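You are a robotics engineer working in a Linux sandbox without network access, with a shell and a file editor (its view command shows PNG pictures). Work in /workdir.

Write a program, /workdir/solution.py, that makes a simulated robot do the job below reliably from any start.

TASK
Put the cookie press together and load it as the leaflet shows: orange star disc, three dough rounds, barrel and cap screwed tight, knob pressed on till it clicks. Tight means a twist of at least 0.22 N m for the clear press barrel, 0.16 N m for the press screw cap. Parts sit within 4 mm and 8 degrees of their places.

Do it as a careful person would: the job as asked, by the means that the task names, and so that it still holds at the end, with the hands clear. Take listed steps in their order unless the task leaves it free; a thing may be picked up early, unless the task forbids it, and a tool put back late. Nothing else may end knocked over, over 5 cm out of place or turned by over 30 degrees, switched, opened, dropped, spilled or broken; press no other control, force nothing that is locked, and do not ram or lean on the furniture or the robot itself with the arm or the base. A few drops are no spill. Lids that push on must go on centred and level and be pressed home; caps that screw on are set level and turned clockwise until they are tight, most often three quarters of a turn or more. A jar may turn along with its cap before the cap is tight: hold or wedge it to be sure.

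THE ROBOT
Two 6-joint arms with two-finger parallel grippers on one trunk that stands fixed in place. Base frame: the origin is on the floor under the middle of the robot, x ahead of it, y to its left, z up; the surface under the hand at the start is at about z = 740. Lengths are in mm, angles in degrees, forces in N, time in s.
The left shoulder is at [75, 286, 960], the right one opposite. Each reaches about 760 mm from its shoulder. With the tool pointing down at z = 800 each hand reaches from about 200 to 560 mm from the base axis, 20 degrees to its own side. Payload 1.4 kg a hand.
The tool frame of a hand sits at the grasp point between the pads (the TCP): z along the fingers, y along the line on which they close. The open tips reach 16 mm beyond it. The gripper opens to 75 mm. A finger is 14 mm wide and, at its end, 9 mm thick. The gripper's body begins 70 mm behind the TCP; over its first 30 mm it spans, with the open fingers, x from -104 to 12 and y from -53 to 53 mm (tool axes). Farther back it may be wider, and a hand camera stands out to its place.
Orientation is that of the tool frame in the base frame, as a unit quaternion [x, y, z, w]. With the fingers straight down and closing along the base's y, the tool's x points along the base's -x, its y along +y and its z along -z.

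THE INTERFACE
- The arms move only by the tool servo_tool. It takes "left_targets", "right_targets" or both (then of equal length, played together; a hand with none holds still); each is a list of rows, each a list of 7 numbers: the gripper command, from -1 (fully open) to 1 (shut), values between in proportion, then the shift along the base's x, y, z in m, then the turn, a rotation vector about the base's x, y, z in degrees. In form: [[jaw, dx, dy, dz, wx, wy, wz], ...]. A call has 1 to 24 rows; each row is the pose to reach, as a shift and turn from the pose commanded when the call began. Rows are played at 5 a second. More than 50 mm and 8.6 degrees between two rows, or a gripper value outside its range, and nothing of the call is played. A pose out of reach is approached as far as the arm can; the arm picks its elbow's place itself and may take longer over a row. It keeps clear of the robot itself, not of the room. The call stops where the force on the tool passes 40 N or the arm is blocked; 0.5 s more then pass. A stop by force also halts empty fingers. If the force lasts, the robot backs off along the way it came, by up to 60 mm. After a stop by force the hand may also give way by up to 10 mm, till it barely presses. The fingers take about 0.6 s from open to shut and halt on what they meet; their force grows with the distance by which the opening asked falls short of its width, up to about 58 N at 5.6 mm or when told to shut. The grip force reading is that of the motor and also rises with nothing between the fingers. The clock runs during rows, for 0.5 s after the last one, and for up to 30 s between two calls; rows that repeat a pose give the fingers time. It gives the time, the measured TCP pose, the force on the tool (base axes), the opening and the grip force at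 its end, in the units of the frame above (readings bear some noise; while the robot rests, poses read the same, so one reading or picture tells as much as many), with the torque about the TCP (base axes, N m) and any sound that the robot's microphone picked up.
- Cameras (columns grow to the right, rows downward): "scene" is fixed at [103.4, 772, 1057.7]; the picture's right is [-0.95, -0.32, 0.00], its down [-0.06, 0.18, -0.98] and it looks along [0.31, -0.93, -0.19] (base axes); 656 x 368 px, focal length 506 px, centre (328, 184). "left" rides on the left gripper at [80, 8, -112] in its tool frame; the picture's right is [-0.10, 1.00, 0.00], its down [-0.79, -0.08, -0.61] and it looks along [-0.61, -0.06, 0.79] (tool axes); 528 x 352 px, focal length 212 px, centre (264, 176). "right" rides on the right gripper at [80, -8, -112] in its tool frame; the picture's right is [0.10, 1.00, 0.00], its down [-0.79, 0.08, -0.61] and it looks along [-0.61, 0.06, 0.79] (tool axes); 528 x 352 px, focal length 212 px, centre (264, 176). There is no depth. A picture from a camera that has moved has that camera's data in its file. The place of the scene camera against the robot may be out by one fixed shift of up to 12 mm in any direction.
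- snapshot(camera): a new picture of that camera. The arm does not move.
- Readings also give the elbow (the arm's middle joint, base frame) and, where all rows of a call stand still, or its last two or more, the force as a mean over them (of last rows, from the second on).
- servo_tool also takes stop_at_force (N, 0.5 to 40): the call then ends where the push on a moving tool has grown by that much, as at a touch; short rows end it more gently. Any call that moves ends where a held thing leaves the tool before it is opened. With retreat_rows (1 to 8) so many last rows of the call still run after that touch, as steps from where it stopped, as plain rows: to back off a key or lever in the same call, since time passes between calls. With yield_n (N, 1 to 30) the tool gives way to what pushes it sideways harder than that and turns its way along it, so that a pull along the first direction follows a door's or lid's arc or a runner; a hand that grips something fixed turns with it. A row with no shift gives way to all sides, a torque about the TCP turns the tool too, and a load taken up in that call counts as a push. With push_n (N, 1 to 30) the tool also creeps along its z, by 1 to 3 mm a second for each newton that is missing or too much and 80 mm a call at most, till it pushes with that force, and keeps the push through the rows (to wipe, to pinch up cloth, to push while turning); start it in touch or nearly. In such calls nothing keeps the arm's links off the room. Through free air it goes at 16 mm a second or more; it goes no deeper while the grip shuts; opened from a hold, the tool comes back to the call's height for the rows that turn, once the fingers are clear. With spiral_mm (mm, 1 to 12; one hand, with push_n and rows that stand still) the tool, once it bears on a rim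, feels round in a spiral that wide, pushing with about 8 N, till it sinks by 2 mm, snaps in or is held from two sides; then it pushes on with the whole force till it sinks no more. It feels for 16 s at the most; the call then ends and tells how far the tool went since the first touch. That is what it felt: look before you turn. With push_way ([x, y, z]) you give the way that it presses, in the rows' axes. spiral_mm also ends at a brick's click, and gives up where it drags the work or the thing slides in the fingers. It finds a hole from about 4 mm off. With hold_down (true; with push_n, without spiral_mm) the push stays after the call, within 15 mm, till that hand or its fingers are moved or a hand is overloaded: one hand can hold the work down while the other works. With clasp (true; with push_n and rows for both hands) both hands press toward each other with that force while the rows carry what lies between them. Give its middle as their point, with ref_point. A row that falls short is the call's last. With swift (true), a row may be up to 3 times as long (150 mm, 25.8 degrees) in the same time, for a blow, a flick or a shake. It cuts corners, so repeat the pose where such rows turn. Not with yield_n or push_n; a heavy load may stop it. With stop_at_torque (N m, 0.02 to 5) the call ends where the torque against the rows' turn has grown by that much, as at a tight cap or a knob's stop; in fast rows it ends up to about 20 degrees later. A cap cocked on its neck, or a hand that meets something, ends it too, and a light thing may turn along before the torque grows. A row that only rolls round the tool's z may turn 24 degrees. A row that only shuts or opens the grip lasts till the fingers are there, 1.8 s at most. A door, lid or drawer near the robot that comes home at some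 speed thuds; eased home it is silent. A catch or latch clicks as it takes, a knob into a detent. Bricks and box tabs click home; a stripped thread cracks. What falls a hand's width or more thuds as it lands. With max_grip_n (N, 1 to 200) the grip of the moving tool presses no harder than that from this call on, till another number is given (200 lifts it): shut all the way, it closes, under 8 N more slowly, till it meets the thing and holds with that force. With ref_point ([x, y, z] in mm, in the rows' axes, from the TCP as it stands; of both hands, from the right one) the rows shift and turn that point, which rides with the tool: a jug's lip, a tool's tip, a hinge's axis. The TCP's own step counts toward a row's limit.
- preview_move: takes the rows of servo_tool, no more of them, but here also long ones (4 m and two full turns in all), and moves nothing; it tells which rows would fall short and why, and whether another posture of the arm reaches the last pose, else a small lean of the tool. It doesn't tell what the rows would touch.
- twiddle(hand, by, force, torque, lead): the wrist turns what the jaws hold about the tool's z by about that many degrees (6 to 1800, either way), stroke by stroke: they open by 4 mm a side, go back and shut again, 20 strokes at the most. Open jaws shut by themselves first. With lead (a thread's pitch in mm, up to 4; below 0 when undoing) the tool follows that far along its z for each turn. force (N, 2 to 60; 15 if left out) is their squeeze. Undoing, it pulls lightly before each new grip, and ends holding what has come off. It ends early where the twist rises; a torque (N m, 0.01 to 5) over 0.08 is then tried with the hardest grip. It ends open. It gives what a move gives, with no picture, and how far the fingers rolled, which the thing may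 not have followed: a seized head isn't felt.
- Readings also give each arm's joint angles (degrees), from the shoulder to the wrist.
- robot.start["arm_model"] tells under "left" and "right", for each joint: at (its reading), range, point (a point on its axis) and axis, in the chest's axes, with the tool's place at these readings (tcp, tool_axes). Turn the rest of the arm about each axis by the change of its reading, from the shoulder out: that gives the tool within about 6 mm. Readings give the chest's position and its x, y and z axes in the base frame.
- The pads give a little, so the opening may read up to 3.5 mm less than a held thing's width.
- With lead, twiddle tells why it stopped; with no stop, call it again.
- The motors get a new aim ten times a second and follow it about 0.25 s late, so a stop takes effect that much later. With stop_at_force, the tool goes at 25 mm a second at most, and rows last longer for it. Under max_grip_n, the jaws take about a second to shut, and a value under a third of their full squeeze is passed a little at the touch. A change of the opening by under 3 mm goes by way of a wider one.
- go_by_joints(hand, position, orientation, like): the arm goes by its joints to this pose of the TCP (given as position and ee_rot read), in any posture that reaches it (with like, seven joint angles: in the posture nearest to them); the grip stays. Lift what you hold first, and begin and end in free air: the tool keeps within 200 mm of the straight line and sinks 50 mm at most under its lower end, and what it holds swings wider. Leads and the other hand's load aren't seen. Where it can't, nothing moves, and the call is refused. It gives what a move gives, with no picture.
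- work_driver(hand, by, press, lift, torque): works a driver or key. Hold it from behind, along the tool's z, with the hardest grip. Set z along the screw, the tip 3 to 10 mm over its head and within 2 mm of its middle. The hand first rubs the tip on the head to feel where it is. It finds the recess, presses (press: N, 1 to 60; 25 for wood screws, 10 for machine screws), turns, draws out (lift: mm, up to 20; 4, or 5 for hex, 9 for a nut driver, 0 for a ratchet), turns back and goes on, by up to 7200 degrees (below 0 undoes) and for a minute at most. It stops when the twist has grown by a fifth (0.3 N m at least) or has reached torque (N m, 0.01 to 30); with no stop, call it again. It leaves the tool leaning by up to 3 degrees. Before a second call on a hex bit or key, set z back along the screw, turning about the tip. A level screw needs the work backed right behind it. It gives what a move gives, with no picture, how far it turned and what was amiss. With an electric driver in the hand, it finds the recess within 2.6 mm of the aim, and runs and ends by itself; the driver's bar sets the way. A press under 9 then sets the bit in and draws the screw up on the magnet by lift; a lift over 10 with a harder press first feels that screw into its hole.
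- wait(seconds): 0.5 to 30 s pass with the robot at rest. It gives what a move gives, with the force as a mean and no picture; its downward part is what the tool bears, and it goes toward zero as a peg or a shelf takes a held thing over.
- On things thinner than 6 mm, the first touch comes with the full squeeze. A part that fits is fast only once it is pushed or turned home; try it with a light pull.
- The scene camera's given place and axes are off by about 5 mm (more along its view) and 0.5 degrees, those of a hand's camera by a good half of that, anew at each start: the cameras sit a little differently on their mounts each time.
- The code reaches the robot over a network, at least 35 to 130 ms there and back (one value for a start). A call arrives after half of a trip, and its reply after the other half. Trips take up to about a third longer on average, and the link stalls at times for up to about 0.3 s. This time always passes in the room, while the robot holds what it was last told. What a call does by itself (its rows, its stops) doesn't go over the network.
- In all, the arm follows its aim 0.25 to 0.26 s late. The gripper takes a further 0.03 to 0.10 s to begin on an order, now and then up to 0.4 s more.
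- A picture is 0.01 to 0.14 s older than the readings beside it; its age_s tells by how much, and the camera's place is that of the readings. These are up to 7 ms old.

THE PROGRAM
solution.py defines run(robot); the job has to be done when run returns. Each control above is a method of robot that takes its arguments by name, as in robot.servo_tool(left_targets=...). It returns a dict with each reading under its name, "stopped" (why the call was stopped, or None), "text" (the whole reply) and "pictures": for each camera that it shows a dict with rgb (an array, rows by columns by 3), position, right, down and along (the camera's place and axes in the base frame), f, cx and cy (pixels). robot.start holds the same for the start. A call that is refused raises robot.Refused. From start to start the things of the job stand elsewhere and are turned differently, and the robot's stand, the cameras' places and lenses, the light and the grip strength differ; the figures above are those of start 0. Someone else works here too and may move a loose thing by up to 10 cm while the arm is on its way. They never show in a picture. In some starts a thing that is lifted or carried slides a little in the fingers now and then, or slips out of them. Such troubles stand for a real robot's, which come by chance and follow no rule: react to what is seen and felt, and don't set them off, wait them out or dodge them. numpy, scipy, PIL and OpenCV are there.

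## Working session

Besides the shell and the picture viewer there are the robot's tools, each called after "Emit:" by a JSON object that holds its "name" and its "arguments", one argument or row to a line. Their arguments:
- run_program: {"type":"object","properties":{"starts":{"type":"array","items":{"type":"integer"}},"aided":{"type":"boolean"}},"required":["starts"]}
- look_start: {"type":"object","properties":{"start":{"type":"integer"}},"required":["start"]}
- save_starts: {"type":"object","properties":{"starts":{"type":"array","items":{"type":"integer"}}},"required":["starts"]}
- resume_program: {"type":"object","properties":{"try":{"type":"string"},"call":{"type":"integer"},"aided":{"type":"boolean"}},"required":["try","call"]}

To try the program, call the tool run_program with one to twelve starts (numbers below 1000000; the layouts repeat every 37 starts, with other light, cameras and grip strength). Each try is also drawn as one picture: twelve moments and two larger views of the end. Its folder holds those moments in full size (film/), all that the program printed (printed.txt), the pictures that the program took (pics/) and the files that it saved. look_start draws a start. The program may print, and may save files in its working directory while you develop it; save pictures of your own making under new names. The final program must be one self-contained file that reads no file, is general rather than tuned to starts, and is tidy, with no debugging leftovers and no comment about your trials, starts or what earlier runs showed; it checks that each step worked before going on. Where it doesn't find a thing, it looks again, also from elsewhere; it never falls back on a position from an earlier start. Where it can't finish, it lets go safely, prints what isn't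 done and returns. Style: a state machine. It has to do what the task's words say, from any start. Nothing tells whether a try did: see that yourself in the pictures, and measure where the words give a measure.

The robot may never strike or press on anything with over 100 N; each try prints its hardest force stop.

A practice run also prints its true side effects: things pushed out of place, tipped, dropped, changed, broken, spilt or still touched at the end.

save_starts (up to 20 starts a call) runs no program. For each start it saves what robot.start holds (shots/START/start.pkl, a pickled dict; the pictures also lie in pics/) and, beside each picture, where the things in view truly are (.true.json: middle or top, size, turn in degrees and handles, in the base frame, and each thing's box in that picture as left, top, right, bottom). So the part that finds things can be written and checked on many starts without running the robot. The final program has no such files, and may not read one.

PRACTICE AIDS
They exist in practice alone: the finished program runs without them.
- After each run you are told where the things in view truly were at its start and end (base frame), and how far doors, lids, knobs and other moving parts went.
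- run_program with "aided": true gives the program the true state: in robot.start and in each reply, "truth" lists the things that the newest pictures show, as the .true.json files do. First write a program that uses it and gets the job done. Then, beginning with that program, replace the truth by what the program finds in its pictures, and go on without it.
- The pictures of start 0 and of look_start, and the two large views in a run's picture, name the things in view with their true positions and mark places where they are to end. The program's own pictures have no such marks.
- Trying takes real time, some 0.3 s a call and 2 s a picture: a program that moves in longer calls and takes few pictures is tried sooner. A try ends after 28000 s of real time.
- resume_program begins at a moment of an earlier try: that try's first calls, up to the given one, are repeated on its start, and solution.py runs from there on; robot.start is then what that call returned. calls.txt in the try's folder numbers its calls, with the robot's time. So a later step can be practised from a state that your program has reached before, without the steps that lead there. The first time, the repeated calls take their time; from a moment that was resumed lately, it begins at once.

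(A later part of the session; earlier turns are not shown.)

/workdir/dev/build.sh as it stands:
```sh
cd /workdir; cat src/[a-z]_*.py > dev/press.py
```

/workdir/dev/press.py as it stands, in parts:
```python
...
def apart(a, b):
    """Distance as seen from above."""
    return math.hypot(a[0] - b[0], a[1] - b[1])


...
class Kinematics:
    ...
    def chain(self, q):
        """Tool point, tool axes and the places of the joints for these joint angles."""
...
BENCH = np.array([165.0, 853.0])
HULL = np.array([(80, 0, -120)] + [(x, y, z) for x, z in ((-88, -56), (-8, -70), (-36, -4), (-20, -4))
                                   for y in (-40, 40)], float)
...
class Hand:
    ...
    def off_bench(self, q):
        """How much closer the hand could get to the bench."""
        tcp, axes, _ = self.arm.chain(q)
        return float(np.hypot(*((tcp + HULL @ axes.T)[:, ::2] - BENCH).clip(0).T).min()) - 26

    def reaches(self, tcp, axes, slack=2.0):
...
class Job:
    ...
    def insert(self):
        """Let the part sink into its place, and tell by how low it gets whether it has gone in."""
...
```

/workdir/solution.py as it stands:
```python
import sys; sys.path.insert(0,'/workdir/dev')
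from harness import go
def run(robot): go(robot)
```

```bash
cd /workdir; python3 - <<'E'
import sys; sys.path.insert(0,'dev'); from ed import *
sub(E_,'''        """How much closer the hand could get to the bench."""
        tcp, axes, _ = self.arm.chain(q)
        return float(np.hypot(*((tcp + HULL @ axes.T)[:, ::2] - BENCH).clip(0).T).min()) - 26
''','''        """How much closer the hand could get to the bench, or its camera to the foot of an arm."""
        tcp, axes, _ = self.arm.chain(q)
        points = tcp + HULL @ axes.T
        return min(np.hypot(*(points[:, ::2] - BENCH).clip(0).T).min() - 26,
                   apart(np.abs(points[0]), np.abs(self.arm.base)) - 86)
''')
E
sh dev/build.sh; ls runs/*/log.txt | wc -l; grep -l "END 8" runs/*/log.txt | wc -l; for f in $(grep -l "lost its load" runs/*/log.txt); do echo "$f: $(grep -B1 -A1 'lost its load' $f | sed -e 's/  */ /g' | cut -c1-60 | tr '\n' '|')"; done | sed 's/runs.//;s/.log.txt//' | cut -c1-200
```

```text
80
50
037_start12: 271 t435 . l {} foot [485.1 74.2 891.5] yaw77 F [-5.5 0.9 -2|271 t435 TROUBLE the left hand lost its load|271 t435 RECOVER cocoa round|
037_start17: 306 t526 . r {} foot [407.8 -27.2 903.7] yaw38 F [-1. -0.3 0|306 t526 TROUBLE the right hand lost its load|306 t526 RECOVER cap|
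047_start26: 172 t301 . l {} foot [225.1 36.8 792.2] yaw-58 F [-1.9 4.4 -|172 t301 TROUBLE the left hand lost its load|172 t301 RECOVER cocoa round|
047_start28: 215 t364 . r {} foot [ 287.5 -120.9 782.1] yaw38 F [-0.4 -0.|215 t364 TROUBLE the right hand lost its load|215 t364 RECOVER cocoa round|
047_start29: 38 t72 . r {} foot [ 321.9 -228.3 791.5] yaw15 F [-0.5 0.1 0|38 t72 TROUBLE the right hand lost its load|38 t72 RECOVER orange disc|
050_start35: 171 t299 . r {} foot [356.3 -38.6 854.7] yaw59 F [-1.2 -1.9 |171 t299 TROUBLE the right hand lost its load|171 t299 RECOVER cocoa round|
050_start55: 216 t363 . l {} foot [525.7 206.8 783.1] yaw-41 F [ 3.3 0.2 |216 t363 TROUBLE the left hand lost its load|216 t363 RECOVER vanilla round|
051_start39: 406 t701 . l {} foot [469. 58.1 797.4] yaw-31 F [ 3.2 -1.5 -|406 t701 TROUBLE the left hand lost its load|406 t701 RECOVER cap|
051_start51: 185 t306 . l {} foot [355.9 45.4 794.1] yaw70 F [ 0.7 -0.5 -|185 t306 TROUBLE the left hand lost its load|185 t306 RECOVER barrel|
051_start55: 267 t435 . r {} foot [ 373.4 -136.1 798. ] yaw27 F [-2.6 -2.|267 t435 TROUBLE the right hand lost its load|267 t435 RECOVER cocoa round|
```

```bash
cd /workdir; (cd dev; python3 tplan2.py $(seq 0 2 36) > ../tmp/pa4.txt 2>&1 & python3 tplan2.py $(seq 1 2 35) > ../tmp/pb4.txt 2>&1; wait); diff tmp/pa3.txt tmp/pa4.txt; diff tmp/pb3.txt tmp/pb4.txt; grep -v "# DEV" dev/press.py > solution.py; python3 -c "import solution"; python3 -m pyflakes solution.py; awk 'length>120' solution.py | wc -l
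```

```text
4,5c4,5
< 6 l400/436 ora:r20(c18)
< 8 l418/449 ora:l20(c17)
---
> 6 l400/436 ora:r20(c16)
> 8 l418/449 ora:l20(c16)
8c8
< 14 l400/521 ora:l20(c18) >bar:l45 >cap:r35
---
> 14 l400/521 ora:l20(c16) >bar:l45 >cap:r35
10c10
< 18 l353/618 ora:l20(c18) bar:l20e41 >van:l40 >plu:r30 >cap:r0
---
> 18 l353/618 ora:l20(c16) bar:l20e41 >van:l40 >plu:r30 >cap:r0
18c18
< 34 r345/524 ora:r20(c18)
---
> 34 r345/524 ora:r20(c17)
5c5
< 9 l393/543 rin:r40 ora:l20(c17) >cap:r30
---
> 9 l393/543 rin:r40 ora:l20(c16) >cap:r30
8c8
< 15 l271/498 ora:l20(c28) coc-d19 >van:l5
---
> 15 l271/498 ora:l20(c28) coc-d19 >van:l5(c37)
15,16c15,16
< 29 r331/597 ora:r20(c17) >kno:l0
< 31 r399/329 ora:r20(c28)
---
> 29 r331/597 ora:r20(c16) >kno:l0
> 31 r399/329 ora:l25(c17)
0
python3.13: No module named pyflakes
```

Emit:
{"name": "run_program", "arguments": {
  "starts": [100,101,102,103,104,105,106,107,108,109,110,111]
}}

```text
start 100: the program ran to its end; ended at 1613 s after 938 calls; force stops 0; side effects: none; picture: runs/053_start100/film.png
truly, at the start (base frame, mm): press foot ring middle [376.0, 24.0, 752.0], turned 25.0 degrees; orange star disc middle [383.0, 138.0, 760.0], turned -86.0 degrees; cocoa dough round middle [235.0, 39.0, 752.0], turned 70.0 degrees; vanilla dough round middle [539.0, 66.0, 752.0], turned -3.0 degrees; cocoa dough round middle [279.0, -127.0, 755.0], turned 37.0 degrees; press plunger middle [564.0, 155.0, 785.0], turned 62.0 degrees; clear press barrel middle [378.0, 314.0, 787.0], turned 172.0 degrees; press screw cap middle [573.0, -56.0, 748.0], turned 75.0 degrees; red press knob middle [456.0, 218.0, 754.0], turned -81.0 degrees; yellow flower disc middle [303.0, 133.0, 760.0], turned -86.0 degrees; wooden disc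 rest middle [383.0, 138.0, 749.0], turned -86.0 degrees; blue clover disc middle [463.0, 144.0, 760.0], turned -86.0 degrees; small white board middle [349.0, -79.0, 743.0], turned -92.0 degrees; brown carton middle [288.0, 414.0, 754.0], turned -86.0 degrees; yellow carton middle [398.0, 414.0, 754.0], turned -95.0 degrees; green carton middle [508.0, 414.0, 754.0], turned -87.0 degrees
truly, at the end (base frame, mm): press foot ring middle [361.0, 73.0, 771.0], turned 12.0 degrees; cocoa dough round middle [358.0, 90.0, 769.0], turned 19.0 degrees; vanilla dough round middle [353.0, 117.0, 770.0], turned 11.0 degrees; cocoa dough round middle [342.0, 168.0, 773.0], turned -11.0 degrees; press plunger middle [362.0, 236.0, 785.0], turned 65.0 degrees; clear press barrel middle [352.0, 121.0, 772.0], turned 9.0 degrees; press screw cap middle [573.0, -56.0, 748.0], turned 75.0 degrees; red press knob middle [456.0, 218.0, 754.0], turned -81.0 degrees; brown carton middle [288.0, 414.0, 754.0], turned -86.0 degrees; clear square lid middle [333.0, -372.0, 760.0], turned -90.0 degrees; yellow carton middle [398.0, 414.0, 754.0], turned -95.0 degrees; pink cookie mailer right inner wall middle [350.0, 523.0, 741.0], turned to -0.0 degrees (shut 90.0, open 0.0); clear gift box middle [333.0, -572.0, 758.0], turned -90.0 degrees; yellow flower disc middle [278.0, 173.0, 748.0], turned -95.0 degrees; red divider strip middle [466.0, -477.0, 760.0], turned -90.0 degrees; red divider strip middle [499.0, -477.0, 760.0], turned -90.0 degrees
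truly, parts that move: pink cookie mailer right inner wall turns from 90 (shut) to 0 (open) degrees: -0 at the start, -0 to -0 on the way, -0 at the end; pink cookie mailer right wall top turns from 90 (shut) to 0 (open) degrees: -0 at the start, -0 to -0 on the way, -0 at the end; pink cookie mailer right outer wall turns from 90 (shut) to 0 (open) degrees: -0 at the start, -0 to -0 on the way, -0 at the end; pink cookie mailer right front ear turns from 90 (shut) to 0 (open) degrees: -0 at the start, -0 to -0 on the way, -0 at the end
relocate: the right hand lost its load
recover: the cocoa round is nowhere to be seen
relocate: the cocoa round is nowhere to be seen
relocate: the cocoa round is nowhere to be seen
relocate: the cocoa round is nowhere to be seen
relocate: the fingers missed the cocoa round
fetch: the fingers missed the cocoa round
fetch: the cocoa round is nowhere to be seen
fetch: the cocoa round is nowhere to be seen
fetch: the cocoa round is nowhere to be seen
fetch: the cocoa round is nowhere to be seen
fetch: the cocoa round is nowhere to be seen
insert: the plunger doesn't go in
recover: the press is nowhere to be seen
recover: the press is nowhere to be seen
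recover: the press is nowhere to be seen
recover: the press is nowhere to be seen
recover: the press is nowhere to be seen
recover: the press is nowhere to be seen
recover: the press is nowhere to be seen
not done: plunger, cap, knob

start 101: the program ran to its end; ended at 1159 s after 651 calls; force stops 0; side effects: none; picture: runs/053_start101/film.png
truly, at the start (base frame, mm): press foot ring middle [596.0, -136.0, 752.0], turned 42.0 degrees; orange star disc middle [494.0, 77.0, 760.0], turned -88.0 degrees; cocoa dough round middle [291.0, -104.0, 756.0], turned -109.0 degrees; vanilla dough round middle [384.0, -32.0, 752.0], turned -77.0 degrees; cocoa dough round middle [354.0, -225.0, 752.0], turned 139.0 degrees; press plunger middle [580.0, -51.0, 785.0], turned -169.0 degrees; clear press barrel middle [468.0, 178.0, 787.0], turned -165.0 degrees; press screw cap middle [503.0, -265.0, 748.0], turned 117.0 degrees; red press knob middle [320.0, -3.0, 754.0], turned -52.0 degrees; yellow flower disc middle [414.0, 74.0, 760.0], turned -88.0 degrees; small white board middle [415.0, -127.0, 743.0], turned -86.0 degrees; wooden disc rest middle [494.0, 77.0, 749.0], turned -88.0 degrees; brown carton middle [338.0, 364.0, 754.0], turned -86.0 degrees; blue clover disc middle [574.0, 80.0, 760.0], turned -88.0 degrees; clear square lid middle [383.0, -422.0, 760.0], turned -90.0 degrees; yellow carton middle [448.0, 364.0, 754.0], turned -95.0 degrees
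truly, at the end (base frame, mm): press foot ring middle [317.0, 85.0, 752.0], turned 10.0 degrees; cocoa dough round middle [317.0, 84.0, 765.0], turned -160.0 degrees; vanilla dough round middle [319.0, 85.0, 789.0], turned -126.0 degrees; cocoa dough round middle [319.0, 85.0, 813.0], turned 102.0 degrees; press plunger middle [317.0, 84.0, 870.0], turned 161.0 degrees; clear press barrel middle [317.0, 85.0, 800.0], turned -87.0 degrees; press screw cap middle [324.0, 151.0, 748.0], turned 116.0 degrees; red press knob middle [320.0, -3.0, 754.0], turned -52.0 degrees; brown carton middle [338.0, 364.0, 754.0], turned -86.0 degrees; clear square lid middle [383.0, -422.0, 760.0], turned -90.0 degrees; pink cookie mailer right front ear middle [321.0, 547.0, 741.0], turned to -0.0 degrees (shut 90.0, open 0.0); pink cookie mailer right inner wall middle [400.0, 473.0, 741.0], turned to -0.0 degrees (shut 90.0, open 0.0); pink cookie mailer right wall top middle [400.0, 504.0, 741.0], turned to -0.0 degrees (shut 90.0, open 0.0); yellow carton middle [448.0, 364.0, 754.0], turned -95.0 degrees; pink cookie mailer right outer wall middle [400.0, 536.0, 741.0], turned to -0.0 degrees (shut 90.0, open 0.0); clear gift box middle [383.0, -622.0, 758.0], turned -90.0 degrees
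truly, parts that move: pink cookie mailer right inner wall turns from 90 (shut) to 0 (open) degrees: -0 at the start, -0 to -0 on the way, -0 at the end; pink cookie mailer right wall top turns from 90 (shut) to 0 (open) degrees: -0 at the start, -0 to -0 on the way, -0 at the end; pink cookie mailer right front ear turns from 90 (shut) to 0 (open) degrees: -0 at the start, -0 to -0 on the way, -0 at the end; pink cookie mailer right outer wall turns from 90 (shut) to 0 (open) degrees: -0 at the start, -0 to -0 on the way, -0 at the end; pink cookie mailer right back ear turns from 90 (shut) to 0 (open) degrees: 0 at the start, 0 to 0 on the way, 0 at the end; pink cookie mailer right lid wing turns from 90 (shut) to 0 (open) degrees: 0 at the start, 0 to 0 on the way, 0 at the end
line_up: the right hand lost its load
recover: the cap is nowhere to be seen
tighten: the fingers missed the ring
recover: the press is nowhere to be seen
recover: the press is nowhere to be seen
recover: the press is nowhere to be seen
recover: the press is nowhere to be seen
recover: the press is nowhere to be seen
not done: cap, knob

start 102: the program ran to its end; ended at 767 s after 461 calls; force stops 0; side effects: none; picture: runs/053_start102/film.png
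truly, at the start (base frame, mm): press foot ring middle [541.0, -35.0, 752.0], turned -79.0 degrees; orange star disc middle [369.0, 182.0, 760.0], turned -57.0 degrees; cocoa dough round middle [415.0, -133.0, 752.0], turned 63.0 degrees; vanilla dough round middle [284.0, 57.0, 752.0], turned -93.0 degrees; cocoa dough round middle [361.0, -4.0, 758.0], turned -100.0 degrees; press plunger middle [509.0, -118.0, 785.0], turned -49.0 degrees; clear press barrel middle [339.0, -133.0, 787.0], turned 13.0 degrees; press screw cap middle [573.0, 143.0, 748.0], turned 93.0 degrees; red press knob middle [557.0, 328.0, 754.0], turned -131.0 degrees; yellow flower disc middle [302.0, 138.0, 760.0], turned -57.0 degrees; wooden disc rest middle [369.0, 182.0, 749.0], turned -57.0 degrees; blue clover disc middle [436.0, 225.0, 760.0], turned -57.0 degrees; small white board middle [352.0, -37.0, 743.0], turned -85.0 degrees; clear square lid middle [333.0, -322.0, 760.0], turned -90.0 degrees; yellow carton middle [398.0, 464.0, 754.0], turned -95.0 degrees; brown carton middle [288.0, 464.0, 754.0], turned -86.0 degrees
truly, at the end (base frame, mm): press foot ring middle [398.0, 68.0, 752.0], turned -62.0 degrees; cocoa dough round middle [400.0, 69.0, 813.0], turned 50.0 degrees; vanilla dough round middle [400.0, 69.0, 789.0], turned -66.0 degrees; cocoa dough round middle [397.0, 69.0, 765.0], turned -53.0 degrees; press plunger middle [398.0, 67.0, 870.0], turned -24.0 degrees; clear press barrel middle [398.0, 68.0, 800.0], turned -63.0 degrees; press screw cap middle [398.0, 68.0, 845.0], turned -109.0 degrees; red press knob middle [398.0, 67.0, 919.0], turned -168.0 degrees; brown carton middle [288.0, 464.0, 754.0], turned -86.0 degrees; clear square lid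 middle [333.0, -322.0, 760.0], turned -90.0 degrees; clear gift box middle [333.0, -522.0, 758.0], turned -90.0 degrees; yellow carton middle [398.0, 464.0, 754.0], turned -95.0 degrees; pink cookie mailer right inner wall middle [350.0, 573.0, 741.0], turned to -0.0 degrees (shut 90.0, open 0.0); red divider strip middle [466.0, -427.0, 760.0], turned -90.0 degrees; yellow flower disc middle [302.0, 138.0, 760.0], turned -57.0 degrees; wooden disc rest middle [369.0, 182.0, 749.0], turned -57.0 degrees
truly, parts that move: pink cookie mailer right inner wall turns from 90 (shut) to 0 (open) degrees: -0 at the start, -0 to -0 on the way, -0 at the end; pink cookie mailer right wall top turns from 90 (shut) to 0 (open) degrees: -0 at the start, -0 to -0 on the way, -0 at the end; pink cookie mailer right front ear turns from 90 (shut) to 0 (open) degrees: -0 at the start, -0 to -0 on the way, -0 at the end

start 103: the program ran to its end; ended at 872 s after 519 calls; force stops 0; side effects: none; picture: runs/053_start103/film.png
truly, at the start (base frame, mm): press foot ring middle [318.0, -229.0, 752.0], turned -6.0 degrees; orange star disc middle [337.0, 121.0, 760.0], turned -86.0 degrees; cocoa dough round middle [339.0, -79.0, 758.0], turned -177.0 degrees; vanilla dough round middle [540.0, -177.0, 752.0], turned 20.0 degrees; cocoa dough round middle [240.0, 205.0, 752.0], turned 59.0 degrees; press plunger middle [546.0, -26.0, 785.0], turned -101.0 degrees; clear press barrel middle [283.0, 21.0, 787.0], turned 38.0 degrees; press screw cap middle [444.0, 8.0, 748.0], turned -72.0 degrees; red press knob middle [419.0, 262.0, 754.0], turned 22.0 degrees; yellow flower disc middle [257.0, 115.0, 760.0], turned -86.0 degrees; wooden disc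 rest middle [337.0, 121.0, 749.0], turned -86.0 degrees; blue clover disc middle [417.0, 127.0, 760.0], turned -86.0 degrees; small white board middle [382.0, -112.0, 743.0], turned -101.0 degrees; yellow carton middle [348.0, 364.0, 754.0], turned -95.0 degrees; brown carton middle [238.0, 364.0, 754.0], turned -86.0 degrees; green carton middle [458.0, 364.0, 754.0], turned -87.0 degrees
truly, at the end (base frame, mm): press foot ring middle [424.0, -196.0, 752.0], turned -11.0 degrees; cocoa dough round middle [424.0, -197.0, 765.0], turned 157.0 degrees; vanilla dough round middle [424.0, -197.0, 789.0], turned 117.0 degrees; cocoa dough round middle [424.0, -195.0, 813.0], turned -18.0 degrees; press plunger middle [424.0, -196.0, 870.0], turned -120.0 degrees; clear press barrel middle [424.0, -196.0, 800.0], turned 162.0 degrees; press screw cap middle [424.0, -196.0, 845.0], turned 169.0 degrees; red press knob middle [424.0, -196.0, 919.0], turned -40.0 degrees; brown carton middle [238.0, 364.0, 754.0], turned -86.0 degrees; clear square lid middle [283.0, -422.0, 760.0], turned -90.0 degrees; yellow carton middle [348.0, 364.0, 754.0], turned -95.0 degrees; pink cookie mailer right inner wall middle [300.0, 473.0, 741.0], turned to -0.0 degrees (shut 90.0, open 0.0); pink cookie mailer right outer wall middle [300.0, 536.0, 741.0], turned to -0.0 degrees (shut 90.0, open 0.0); red divider strip middle [416.0, -527.0, 760.0], turned -90.0 degrees; pink cookie mailer right back ear middle [379.0, 547.0, 741.0], turned to 0.0 degrees (shut 90.0, open 0.0); green carton middle [458.0, 364.0, 754.0], turned -87.0 degrees
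truly, parts that move: pink cookie mailer right inner wall turns from 90 (shut) to 0 (open) degrees: -0 at the start, -0 to -0 on the way, -0 at the end; pink cookie mailer right wall top turns from 90 (shut) to 0 (open) degrees: -0 at the start, -0 to -0 on the way, -0 at the end; pink cookie mailer right front ear turns from 90 (shut) to 0 (open) degrees: -0 at the start, -0 to -0 on the way, -0 at the end; pink cookie mailer right outer wall turns from 90 (shut) to 0 (open) degrees: -0 at the start, -0 to -0 on the way, -0 at the end; pink cookie mailer right back ear turns from 90 (shut) to 0 (open) degrees: 0 at the start, 0 to 0 on the way, 0 at the end
feel_disc: the disc doesn't lie flat

start 104: the program ran to its end; ended at 710 s after 434 calls; force stops 0; side effects: none; picture: runs/053_start104/film.png
truly, at the start (base frame, mm): press foot ring middle [295.0, 42.0, 752.0], turned -68.0 degrees; orange star disc middle [350.0, 138.0, 760.0], turned -88.0 degrees; cocoa dough round middle [495.0, 39.0, 752.0], turned -31.0 degrees; vanilla dough round middle [397.0, 10.0, 752.0], turned -77.0 degrees; cocoa dough round middle [281.0, -49.0, 758.0], turned -90.0 degrees; press plunger middle [353.0, -175.0, 785.0], turned -94.0 degrees; clear press barrel middle [462.0, 219.0, 787.0], turned -111.0 degrees; press screw cap middle [560.0, -140.0, 748.0], turned -63.0 degrees; red press knob middle [562.0, 60.0, 754.0], turned -99.0 degrees; blue clover disc middle [430.0, 141.0, 760.0], turned -88.0 degrees; wooden disc rest middle [350.0, 138.0, 749.0], turned -88.0 degrees; yellow flower disc middle [270.0, 135.0, 760.0], turned -88.0 degrees; small white board middle [363.0, -86.0, 743.0], turned -90.0 degrees; yellow carton middle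 [398.0, 414.0, 754.0], turned -95.0 degrees; brown carton middle [288.0, 414.0, 754.0], turned -86.0 degrees; green carton middle [508.0, 414.0, 754.0], turned -87.0 degrees
truly, at the end (base frame, mm): press foot ring middle [348.0, 228.0, 752.0], turned -97.0 degrees; cocoa dough round middle [349.0, 227.0, 765.0], turned 84.0 degrees; vanilla dough round middle [348.0, 227.0, 789.0], turned -54.0 degrees; cocoa dough round middle [348.0, 228.0, 813.0], turned -58.0 degrees; press plunger middle [348.0, 228.0, 870.0], turned -59.0 degrees; clear press barrel middle [348.0, 228.0, 800.0], turned 55.0 degrees; press screw cap middle [348.0, 228.0, 845.0], turned 160.0 degrees; red press knob middle [348.0, 228.0, 919.0], turned -87.0 degrees; brown carton middle [288.0, 414.0, 754.0], turned -86.0 degrees; clear square lid middle [333.0, -372.0, 760.0], turned -90.0 degrees; yellow carton middle [398.0, 414.0, 754.0], turned -95.0 degrees; pink cookie mailer right inner wall middle [350.0, 523.0, 741.0], turned to -0.0 degrees (shut 90.0, open 0.0); clear gift box middle [333.0, -572.0, 758.0], turned -90.0 degrees; pink cookie mailer right wall top middle [350.0, 554.0, 741.0], turned to -0.0 degrees (shut 90.0, open 0.0); pink cookie mailer right outer wall middle [350.0, 586.0, 741.0], turned to -0.0 degrees (shut 90.0, open 0.0); red divider strip middle [466.0, -477.0, 760.0], turned -90.0 degrees
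truly, parts that move: pink cookie mailer right inner wall turns from 90 (shut) to 0 (open) degrees: -0 at the start, -0 to -0 on the way, -0 at the end; pink cookie mailer right wall top turns from 90 (shut) to 0 (open) degrees: -0 at the start, -0 to -0 on the way, -0 at the end; pink cookie mailer right outer wall turns from 90 (shut) to 0 (open) degrees: -0 at the start, -0 to -0 on the way, -0 at the end

start 105: the program ran to its end; ended at 713 s after 433 calls; force stops 0; side effects: none; picture: runs/053_start105/film.png
truly, at the start (base frame, mm): press foot ring middle [230.0, 14.0, 752.0], turned 152.0 degrees; orange star disc middle [366.0, 166.0, 760.0], turned -90.0 degrees; cocoa dough round middle [354.0, 90.0, 752.0], turned 82.0 degrees; vanilla dough round middle [523.0, 39.0, 752.0], turned -7.0 degrees; cocoa dough round middle [560.0, -163.0, 752.0], turned 71.0 degrees; press plunger middle [336.0, 20.0, 785.0], turned 128.0 degrees; clear press barrel middle [427.0, 71.0, 787.0], turned -122.0 degrees; press screw cap middle [415.0, -184.0, 748.0], turned -3.0 degrees; red press knob middle [496.0, 272.0, 754.0], turned 62.0 degrees; small white board middle [363.0, -86.0, 743.0], turned -90.0 degrees; blue clover disc middle [446.0, 165.0, 760.0], turned -90.0 degrees; wooden disc rest middle [366.0, 166.0, 749.0], turned -90.0 degrees; yellow flower disc middle [286.0, 166.0, 760.0], turned -90.0 degrees; yellow carton middle [398.0, 414.0, 754.0], turned -95.0 degrees; brown carton middle [288.0, 414.0, 754.0], turned -86.0 degrees; green carton middle [508.0, 414.0, 754.0], turned -87.0 degrees
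truly, at the end (base frame, mm): press foot ring middle [319.0, -170.0, 752.0], turned 121.0 degrees; cocoa dough round middle [319.0, -169.0, 813.0], turned 137.0 degrees; vanilla dough round middle [318.0, -170.0, 789.0], turned -19.0 degrees; cocoa dough round middle [320.0, -169.0, 765.0], turned 180.0 degrees; press plunger middle [318.0, -170.0, 870.0], turned 93.0 degrees; clear press barrel middle [319.0, -170.0, 800.0], turned 20.0 degrees; press screw cap middle [319.0, -170.0, 845.0], turned 161.0 degrees; red press knob middle [318.0, -170.0, 919.0], turned 135.0 degrees; brown carton middle [288.0, 414.0, 754.0], turned -86.0 degrees; clear square lid middle [333.0, -372.0, 760.0], turned -90.0 degrees; yellow carton middle [398.0, 414.0, 754.0], turned -95.0 degrees; clear gift box middle [333.0, -572.0, 758.0], turned -90.0 degrees; yellow flower disc middle [286.0, 166.0, 760.0], turned -90.0 degrees; red divider strip middle [466.0, -477.0, 760.0], turned -90.0 degrees; wooden disc rest middle [366.0, 166.0, 749.0], turned -90.0 degrees; green carton middle [508.0, 414.0, 754.0], turned -87.0 degrees
truly, parts that move: pink cookie mailer right inner wall turns from 90 (shut) to 0 (open) degrees: -0 at the start, -0 to -0 on the way, -0 at the end; pink cookie mailer right wall top turns from 90 (shut) to 0 (open) degrees: -0 at the start, -0 to -0 on the way, -0 at the end; pink cookie mailer right front ear turns from 90 (shut) to 0 (open) degrees: -0 at the start, -0 to -0 on the way, -0 at the end; pink cookie mailer right outer wall turns from 90 (shut) to 0 (open) degrees: -0 at the start, -0 to -0 on the way, -0 at the end

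start 106: the program ran to its end; ended at 721 s after 425 calls; force stops 0; side effects: none; picture: runs/053_start106/film.png
truly, at the start (base frame, mm): press foot ring middle [330.0, -63.0, 752.0], turned -91.0 degrees; orange star disc middle [361.0, 92.0, 760.0], turned -88.0 degrees; cocoa dough round middle [257.0, -27.0, 752.0], turned 66.0 degrees; vanilla dough round middle [322.0, -149.0, 758.0], turned -13.0 degrees; cocoa dough round middle [516.0, -68.0, 752.0], turned 121.0 degrees; press plunger middle [517.0, -226.0, 785.0], turned -168.0 degrees; clear press barrel middle [348.0, -272.0, 787.0], turned -137.0 degrees; press screw cap middle [421.0, -44.0, 748.0], turned 95.0 degrees; red press knob middle [586.0, 23.0, 754.0], turned 6.0 degrees; yellow flower disc middle [281.0, 89.0, 760.0], turned -88.0 degrees; wooden disc rest middle [361.0, 92.0, 749.0], turned -88.0 degrees; blue clover disc middle [441.0, 95.0, 760.0], turned -88.0 degrees; small white board middle [363.0, -186.0, 743.0], turned -90.0 degrees; brown carton middle [288.0, 314.0, 754.0], turned -86.0 degrees; yellow carton middle [398.0, 314.0, 754.0], turned -95.0 degrees; clear square lid middle [333.0, -472.0, 760.0], turned -90.0 degrees
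truly, at the end (base frame, mm): press foot ring middle [340.0, -66.0, 752.0], turned -101.0 degrees; cocoa dough round middle [341.0, -67.0, 813.0], turned -6.0 degrees; vanilla dough round middle [340.0, -65.0, 789.0], turned 51.0 degrees; cocoa dough round middle [340.0, -65.0, 765.0], turned 125.0 degrees; press plunger middle [339.0, -66.0, 870.0], turned -74.0 degrees; clear press barrel middle [340.0, -66.0, 800.0], turned 60.0 degrees; press screw cap middle [340.0, -66.0, 845.0], turned -123.0 degrees; red press knob middle [339.0, -66.0, 919.0], turned -18.0 degrees; brown carton middle [288.0, 314.0, 754.0], turned -86.0 degrees; clear square lid middle [333.0, -472.0, 760.0], turned -90.0 degrees; pink cookie mailer right inner wall middle [350.0, 423.0, 741.0], turned to -0.0 degrees (shut 90.0, open 0.0); pink cookie mailer right outer wall middle [350.0, 486.0, 741.0], turned to -0.0 degrees (shut 90.0, open 0.0); yellow carton middle [398.0, 314.0, 754.0], turned -95.0 degrees; pink cookie mailer right back ear middle [429.0, 497.0, 741.0], turned to 0.0 degrees (shut 90.0, open 0.0); small white board middle [363.0, -186.0, 743.0], turned -90.0 degrees; pink cookie mailer middle [350.0, 609.0, 741.0], turned -90.0 degrees
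truly, parts that move: pink cookie mailer right inner wall turns from 90 (shut) to 0 (open) degrees: -0 at the start, -0 to -0 on the way, -0 at the end; pink cookie mailer right wall top turns from 90 (shut) to 0 (open) degrees: -0 at the start, -0 to -0 on the way, -0 at the end; pink cookie mailer right outer wall turns from 90 (shut) to 0 (open) degrees: -0 at the start, -0 to -0 on the way, -0 at the end; pink cookie mailer right front ear turns from 90 (shut) to 0 (open) degrees: -0 at the start, -0 to -0 on the way, -0 at the end; pink cookie mailer right back ear turns from 90 (shut) to 0 (open) degrees: 0 at the start, 0 to 0 on the way, 0 at the end

start 107: the program ran to its end; ended at 723 s after 434 calls; force stops 0; side effects: none; picture: runs/053_start107/film.png
truly, at the start (base frame, mm): press foot ring middle [401.0, -58.0, 752.0], turned -146.0 degrees; orange star disc middle [421.0, 99.0, 760.0], turned -78.0 degrees; cocoa dough round middle [312.0, -28.0, 752.0], turned -140.0 degrees; vanilla dough round middle [621.0, -43.0, 752.0], turned -38.0 degrees; cocoa dough round middle [391.0, -154.0, 758.0], turned -148.0 degrees; press plunger middle [569.0, -232.0, 785.0], turned 17.0 degrees; clear press barrel middle [581.0, -119.0, 787.0], turned 172.0 degrees; press screw cap middle [647.0, -219.0, 748.0], turned -174.0 degrees; red press knob middle [485.0, -64.0, 754.0], turned -55.0 degrees; yellow flower disc middle [343.0, 82.0, 760.0], turned -78.0 degrees; wooden disc rest middle [421.0, 99.0, 749.0], turned -78.0 degrees; blue clover disc middle [499.0, 117.0, 760.0], turned -78.0 degrees; small white board middle [411.0, -188.0, 743.0], turned -103.0 degrees; brown carton middle [338.0, 314.0, 754.0], turned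 -86.0 degrees; yellow carton middle [448.0, 314.0, 754.0], turned -95.0 degrees; clear square lid middle [383.0, -472.0, 760.0], turned -90.0 degrees
truly, at the end (base frame, mm): press foot ring middle [419.0, -64.0, 752.0], turned -153.0 degrees; orange star disc middle [418.0, -64.0, 750.0], turned -68.0 degrees; cocoa dough round middle [419.0, -65.0, 765.0], turned -164.0 degrees; vanilla dough round middle [419.0, -62.0, 789.0], turned -31.0 degrees; cocoa dough round middle [419.0, -65.0, 813.0], turned -122.0 degrees; press plunger middle [418.0, -63.0, 870.0], turned -81.0 degrees; clear press barrel middle [419.0, -64.0, 800.0], turned -7.0 degrees; press screw cap middle [419.0, -64.0, 845.0], turned 28.0 degrees; red press knob middle [418.0, -63.0, 919.0], turned -65.0 degrees; brown carton middle [338.0, 314.0, 754.0], turned -86.0 degrees; pink cookie mailer right front ear middle [321.0, 497.0, 741.0], turned to -0.0 degrees (shut 90.0, open 0.0); clear square lid middle [383.0, -472.0, 760.0], turned -90.0 degrees; pink cookie mailer right inner wall middle [400.0, 423.0, 741.0], turned to -0.0 degrees (shut 90.0, open 0.0); pink cookie mailer right wall top middle [400.0, 454.0, 741.0], turned to -0.0 degrees (shut 90.0, open 0.0); pink cookie mailer right outer wall middle [400.0, 486.0, 741.0], turned to -0.0 degrees (shut 90.0, open 0.0); yellow carton middle [448.0, 314.0, 754.0], turned -95.0 degrees
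truly, parts that move: pink cookie mailer right inner wall turns from 90 (shut) to 0 (open) degrees: -0 at the start, -0 to -0 on the way, -0 at the end; pink cookie mailer right wall top turns from 90 (shut) to 0 (open) degrees: -0 at the start, -0 to -0 on the way, -0 at the end; pink cookie mailer right front ear turns from 90 (shut) to 0 (open) degrees: -0 at the start, -0 to -0 on the way, -0 at the end; pink cookie mailer right outer wall turns from 90 (shut) to 0 (open) degrees: -0 at the start, -0 to -0 on the way, -0 at the end; pink cookie mailer front wall turns from 90 (shut) to 0 (open) degrees: 0 at the start, 0 to 0 on the way, 0 at the end

start 108: the program ran to its end; ended at 687 s after 411 calls; force stops 0; side effects: none; picture: runs/053_start108/film.png
truly, at the start (base frame, mm): press foot ring middle [334.0, -105.0, 752.0], turned 1.0 degrees; orange star disc middle [406.0, 57.0, 760.0], turned -98.0 degrees; cocoa dough round middle [373.0, -329.0, 752.0], turned -128.0 degrees; vanilla dough round middle [482.0, -143.0, 752.0], turned 133.0 degrees; cocoa dough round middle [542.0, -318.0, 752.0], turned -174.0 degrees; press plunger middle [583.0, 97.0, 785.0], turned -110.0 degrees; clear press barrel middle [567.0, -71.0, 787.0], turned -138.0 degrees; press screw cap middle [585.0, -213.0, 748.0], turned -75.0 degrees; red press knob middle [385.0, -35.0, 754.0], turned -105.0 degrees; pink cookie mailer right front ear middle [321.0, 447.0, 741.0], turned to -0.0 degrees (shut 90.0, open 0.0); brown carton middle [338.0, 264.0, 754.0], turned -86.0 degrees; pink cookie mailer right inner wall middle [400.0, 373.0, 741.0], turned to -0.0 degrees (shut 90.0, open 0.0); pink cookie mailer right wall top middle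 [400.0, 404.0, 741.0], turned to -0.0 degrees (shut 90.0, open 0.0); small white board middle [413.0, -236.0, 743.0], turned -90.0 degrees; pink cookie mailer right outer wall middle [400.0, 436.0, 741.0], turned to -0.0 degrees (shut 90.0, open 0.0); yellow carton middle [448.0, 264.0, 754.0], turned -95.0 degrees
truly, at the end (base frame, mm): press foot ring middle [348.0, -106.0, 752.0], turned -10.0 degrees; cocoa dough round middle [348.0, -106.0, 765.0], turned -97.0 degrees; vanilla dough round middle [348.0, -106.0, 789.0], turned 146.0 degrees; cocoa dough round middle [349.0, -105.0, 813.0], turned -144.0 degrees; press plunger middle [348.0, -106.0, 870.0], turned -153.0 degrees; clear press barrel middle [348.0, -106.0, 800.0], turned 33.0 degrees; press screw cap middle [348.0, -106.0, 845.0], turned 121.0 degrees; red press knob middle [348.0, -106.0, 919.0], turned -94.0 degrees; pink cookie mailer right front ear middle [321.0, 447.0, 741.0], turned to -0.0 degrees (shut 90.0, open 0.0); brown carton middle [338.0, 264.0, 754.0], turned -86.0 degrees; pink cookie mailer right wall top middle [400.0, 404.0, 741.0], turned to -0.0 degrees (shut 90.0, open 0.0); pink cookie mailer right inner wall middle [400.0, 373.0, 741.0], turned to -0.0 degrees (shut 90.0, open 0.0); pink cookie mailer right outer wall middle [400.0, 436.0, 741.0], turned to -0.0 degrees (shut 90.0, open 0.0); clear square lid middle [383.0, -522.0, 760.0], turned -90.0 degrees; pink cookie mailer front wall middle [320.0, 559.0, 741.0], turned to 0.0 degrees (shut 90.0, open 0.0); small white board middle [413.0, -236.0, 743.0], turned -90.0 degrees
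truly, parts that move: pink cookie mailer right front ear turns from 90 (shut) to 0 (open) degrees: -0 at the start, -0 to -0 on the way, -0 at the end; pink cookie mailer right inner wall turns from 90 (shut) to 0 (open) degrees: -0 at the start, -0 to -0 on the way, -0 at the end; pink cookie mailer right wall top turns from 90 (shut) to 0 (open) degrees: -0 at the start, -0 to -0 on the way, -0 at the end; pink cookie mailer right outer wall turns from 90 (shut) to 0 (open) degrees: -0 at the start, -0 to -0 on the way, -0 at the end; pink cookie mailer front wall turns from 90 (shut) to 0 (open) degrees: 0 at the start, 0 to 0 on the way, 0 at the end

start 109: the program ran to its end; ended at 747 s after 431 calls; force stops 0; side effects: none; picture: runs/053_start109/film.png
truly, at the start (base frame, mm): press foot ring middle [350.0, 100.0, 752.0], turned 27.0 degrees; orange star disc middle [338.0, 216.0, 760.0], turned -81.0 degrees; cocoa dough round middle [452.0, -167.0, 752.0], turned -136.0 degrees; vanilla dough round middle [216.0, -125.0, 752.0], turned 29.0 degrees; cocoa dough round middle [422.0, -90.0, 758.0], turned 36.0 degrees; press plunger middle [402.0, -5.0, 785.0], turned 10.0 degrees; clear press barrel middle [492.0, 114.0, 787.0], turned 107.0 degrees; press screw cap middle [582.0, -44.0, 748.0], turned -128.0 degrees; red press knob middle [522.0, 275.0, 754.0], turned 47.0 degrees; small white board middle [363.0, -86.0, 743.0], turned -90.0 degrees; yellow flower disc middle [259.0, 204.0, 760.0], turned -81.0 degrees; wooden disc rest middle [338.0, 216.0, 749.0], turned -81.0 degrees; blue clover disc middle [417.0, 228.0, 760.0], turned -81.0 degrees; clear square lid middle [333.0, -372.0, 760.0], turned -90.0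 degrees; brown carton middle [288.0, 414.0, 754.0], turned -86.0 degrees; yellow carton middle [398.0, 414.0, 754.0], turned -95.0 degrees
truly, at the end (base frame, mm): press foot ring middle [344.0, 96.0, 752.0], turned 16.0 degrees; cocoa dough round middle [344.0, 97.0, 765.0], turned 121.0 degrees; press plunger middle [345.0, 95.0, 870.0], turned 24.0 degrees; clear press barrel middle [344.0, 96.0, 800.0], turned -109.0 degrees; press screw cap middle [344.0, 96.0, 845.0], turned 70.0 degrees; red press knob middle [345.0, 95.0, 919.0], turned 121.0 degrees; clear square lid middle [333.0, -372.0, 760.0], turned -90.0 degrees; yellow flower disc middle [259.0, 204.0, 760.0], turned -81.0 degrees; clear gift box middle [333.0, -572.0, 758.0], turned -90.0 degrees; wooden disc rest middle [338.0, 216.0, 749.0], turned -81.0 degrees; blue clover disc middle [417.0, 228.0, 760.0], turned -81.0 degrees; red divider strip middle [466.0, -477.0, 760.0], turned -90.0 degrees; red divider strip middle [499.0, -477.0, 760.0], turned -90.0 degrees; wooden strip rack middle [516.0, -477.0, 749.0], turned -90.0 degrees; red divider strip middle [532.0, -477.0, 760.0], turned -90.0 degrees; pink cookie mailer front wall middle [270.0, 709.0, 741.0], turned to 0.0 degrees (shut 90.0, open 0.0)
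truly, parts that move: pink cookie mailer right inner wall turns from 90 (shut) to 0 (open) degrees: -0 at the start, -0 to -0 on the way, -0 at the end; pink cookie mailer right wall top turns from 90 (shut) to 0 (open) degrees: -0 at the start, -0 to -0 on the way, -0 at the end; pink cookie mailer front wall turns from 90 (shut) to 0 (open) degrees: 0 at the start, 0 to 0 on the way, 0 at the end
line_up: the left hand lost its load

start 110: the program ran to its end; ended at 842 s after 492 calls; force stops 0; side effects: none; picture: runs/053_start110/film.png
truly, at the start (base frame, mm): press foot ring middle [349.0, 122.0, 752.0], turned -173.0 degrees; orange star disc middle [368.0, 214.0, 760.0], turned -90.0 degrees; cocoa dough round middle [244.0, 131.0, 752.0], turned 163.0 degrees; vanilla dough round middle [378.0, -2.0, 758.0], turned 29.0 degrees; cocoa dough round middle [243.0, -46.0, 752.0], turned 56.0 degrees; press plunger middle [576.0, -75.0, 785.0], turned -123.0 degrees; clear press barrel middle [363.0, 371.0, 787.0], turned -170.0 degrees; press screw cap middle [477.0, -144.0, 748.0], turned 36.0 degrees; red press knob middle [555.0, 265.0, 754.0], turned -105.0 degrees; yellow flower disc middle [288.0, 214.0, 760.0], turned -90.0 degrees; wooden disc rest middle [368.0, 214.0, 749.0], turned -90.0 degrees; small white board middle [415.0, -2.0, 743.0], turned -74.0 degrees; blue clover disc middle [448.0, 214.0, 760.0], turned -90.0 degrees; brown carton middle [288.0, 464.0, 754.0], turned -86.0 degrees; yellow carton middle [398.0, 464.0, 754.0], turned -95.0 degrees; green carton middle [508.0, 464.0, 754.0], turned -87.0 degrees
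truly, at the end (base frame, mm): press foot ring middle [427.0, 96.0, 752.0], turned -175.0 degrees; cocoa dough round middle [427.0, 96.0, 765.0], turned 179.0 degrees; vanilla dough round middle [427.0, 95.0, 789.0], turned 44.0 degrees; cocoa dough round middle [429.0, 95.0, 813.0], turned 86.0 degrees; press plunger middle [427.0, 96.0, 870.0], turned -99.0 degrees; clear press barrel middle [427.0, 96.0, 800.0], turned -45.0 degrees; press screw cap middle [427.0, 96.0, 845.0], turned -95.0 degrees; red press knob middle [427.0, 96.0, 919.0], turned -130.0 degrees; brown carton middle [288.0, 464.0, 754.0], turned -86.0 degrees; clear square lid middle [333.0, -322.0, 760.0], turned -90.0 degrees; clear gift box middle [333.0, -522.0, 758.0], turned -90.0 degrees; yellow flower disc middle [288.0, 214.0, 760.0], turned -90.0 degrees; yellow carton middle [398.0, 464.0, 754.0], turned -95.0 degrees; red divider strip middle [466.0, -427.0, 760.0], turned -90.0 degrees; pink cookie mailer right inner wall middle [350.0, 573.0, 741.0], turned to -0.0 degrees (shut 90.0, open 0.0); wooden disc rest middle [368.0, 214.0, 749.0], turned -90.0 degrees
truly, parts that move: pink cookie mailer right inner wall turns from 90 (shut) to 0 (open) degrees: -0 at the start, -0 to -0 on the way, -0 at the end
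insert: the cap doesn't go in

start 111: the program ran to its end; ended at 800 s after 473 calls; force stops 0; side effects: none; picture: runs/053_start111/film.png
truly, at the start (base frame, mm): press foot ring middle [264.0, -4.0, 752.0], turned -59.0 degrees; orange star disc middle [335.0, 92.0, 760.0], turned -90.0 degrees; cocoa dough round middle [421.0, -8.0, 752.0], turned 149.0 degrees; vanilla dough round middle [561.0, 133.0, 752.0], turned -63.0 degrees; cocoa dough round middle [279.0, -217.0, 752.0], turned 153.0 degrees; press plunger middle [548.0, -55.0, 785.0], turned 136.0 degrees; clear press barrel middle [401.0, -227.0, 787.0], turned -16.0 degrees; press screw cap middle [539.0, -134.0, 748.0], turned -99.0 degrees; red press knob middle [364.0, 168.0, 754.0], turned 154.0 degrees; yellow flower disc middle [255.0, 92.0, 760.0], turned -90.0 degrees; wooden disc rest middle [335.0, 92.0, 749.0], turned -90.0 degrees; blue clover disc middle [415.0, 91.0, 760.0], turned -90.0 degrees; small white board middle [363.0, -136.0, 743.0], turned -90.0 degrees; clear square lid middle [333.0, -422.0, 760.0], turned -90.0 degrees; brown carton middle [288.0, 364.0, 754.0], turned -86.0 degrees; yellow carton middle [398.0, 364.0, 754.0], turned -95.0 degrees
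truly, at the end (base frame, mm): press foot ring middle [266.0, -15.0, 752.0], turned -66.0 degrees; cocoa dough round middle [267.0, -15.0, 765.0], turned 100.0 degrees; vanilla dough round middle [264.0, -15.0, 789.0], turned -80.0 degrees; cocoa dough round middle [265.0, -14.0, 813.0], turned -171.0 degrees; press plunger middle [265.0, -15.0, 870.0], turned 155.0 degrees; clear press barrel middle [266.0, -15.0, 800.0], turned -171.0 degrees; press screw cap middle [266.0, -15.0, 845.0], turned 17.0 degrees; red press knob middle [265.0, -15.0, 919.0], turned 150.0 degrees; clear square lid middle [333.0, -422.0, 760.0], turned -90.0 degrees; clear gift box middle [333.0, -622.0, 758.0], turned -90.0 degrees; red divider strip middle [466.0, -527.0, 760.0], turned -90.0 degrees; green carton middle [508.0, 364.0, 754.0], turned -87.0 degrees; yellow flower disc middle [255.0, 92.0, 760.0], turned -90.0 degrees; small white board middle [363.0, -136.0, 743.0], turned -90.0 degrees; red divider strip middle [499.0, -527.0, 760.0], turned -90.0 degrees; wooden disc rest middle [335.0, 92.0, 749.0], turned -90.0 degrees
truly, parts that move: pink cookie mailer right inner wall turns from 90 (shut) to 0 (open) degrees: -0 at the start, -0 to -0 on the way, -0 at the end; pink cookie mailer right wall top turns from 90 (shut) to 0 (open) degrees: -0 at the start, -0 to -0 on the way, -0 at the end; pink cookie mailer right outer wall turns from 90 (shut) to 0 (open) degrees: -0 at the start, -0 to -0 on the way, -0 at the end; pink cookie mailer right front ear turns from 90 (shut) to 0 (open) degrees: -0 at the start, -0 to -0 on the way, -0 at the end; pink cookie mailer front wall turns from 90 (shut) to 0 (open) degrees: 0 at the start, 0 to 0 on the way, 0 at the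 end; pink cookie mailer right back ear turns from 90 (shut) to 0 (open) degrees: 0 at the start, 0 to 0 on the way, 0 at the end; pink cookie mailer right lid wing turns from 90 (shut) to 0 (open) degrees: 0 at the start, 0 to 0 on the way, 0 at the end
feel_disc: the disc doesn't lie flat
relocate: the fingers missed the vanilla round
```

```bash
cd /workdir; cp solution.py tmp/solution_053.py; ls runs/053_start100 runs/053_start100/pics | head -30; ls runs/053_start100/pics | wc -l; grep -n "left the tool" runs/053_start10[019]/calls.txt | cut -c1-400; sed -n 1,3p runs/053_start100/calls.txt | cut -c1-300
```

```text
runs/053_start100:
calls.txt
film
film.png
pics
printed.txt
solution.py

runs/053_start100/pics:
000_left.json
000_left.png
000_right.json
000_right.png
000_scene.json
000_scene.png
003_left.json
003_left.png
006_left.json
006_left.png
008_left.json
008_left.png
011_left.json
011_left.png
013_left.json
013_left.png
016_left.json
016_left.png
018_left.json
018_left.png
022_right.json
658
1 3.4 s servo_tool
2 4.8 s servo_tool
3 4.9 s snapshot
```

View /workdir/runs/053_start100/film.png

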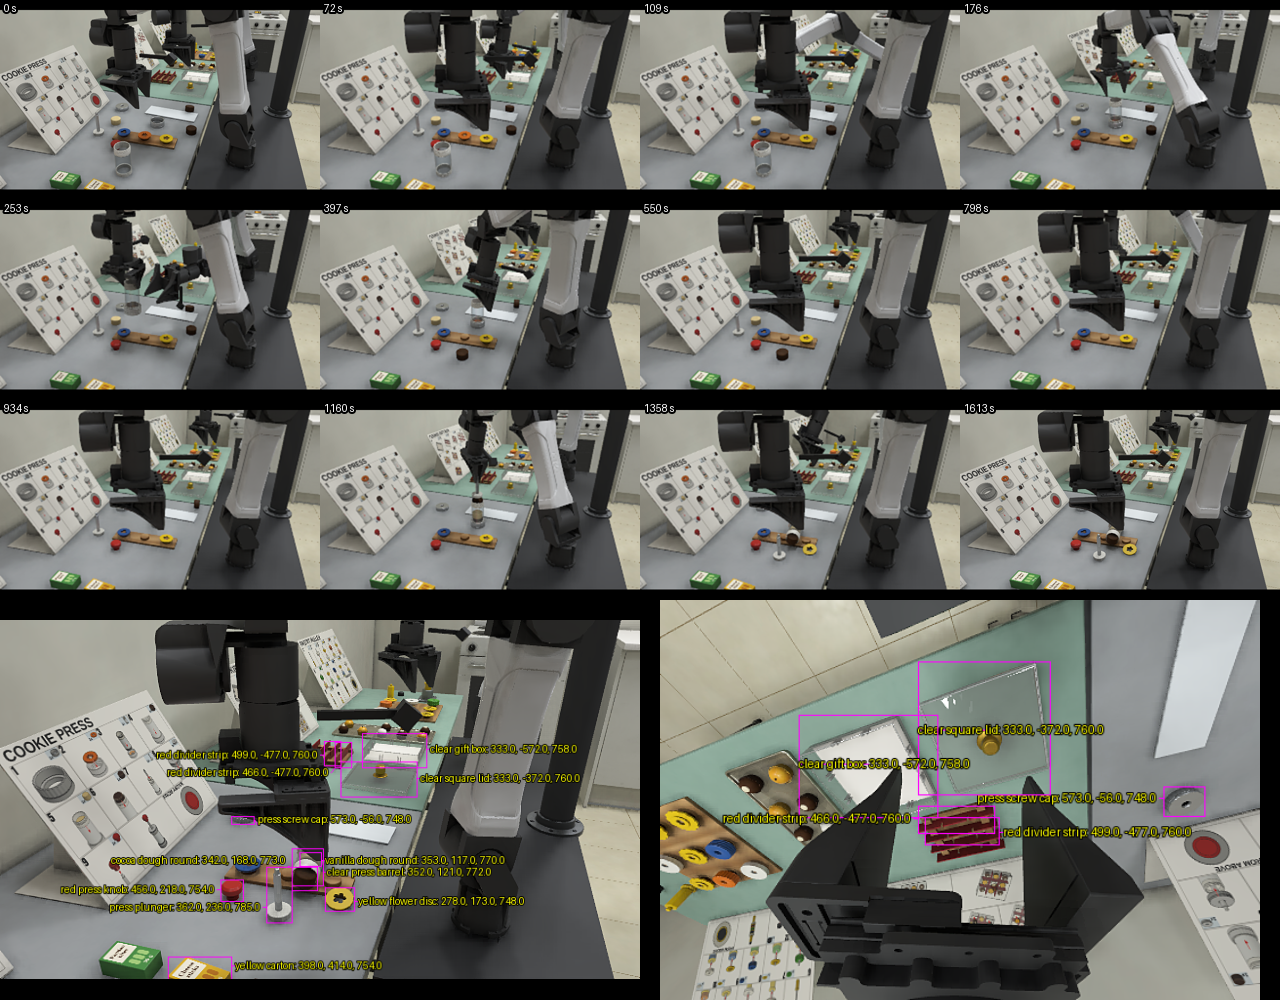

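```bash
cd /workdir; ls runs/053_start100/film; python3 - <<'E'
import cv2,glob,numpy as np
f=sorted(glob.glob('runs/053_start100/film/*'))
im=[cv2.imread(x) for x in f[5:11]];print(im[0].shape)
h,w=im[0].shape[:2]
im=[cv2.resize(i[int(.3*h):int(.9*h),int(.3*w):int(.8*w)],None,fx=1.3,fy=1.3) for i in im]
cv2.imwrite('tmp/m.png',np.vstack([np.hstack(im[:3]),np.hstack(im[3:])]))
E
```

```text
00_0s.png
01_72s.png
02_109s.png
03_176s.png
04_253s.png
05_397s.png
06_550s.png
07_798s.png
08_934s.png
09_1160s.png
10_1358s.png
11_1613s.png
(400, 640, 3)
```

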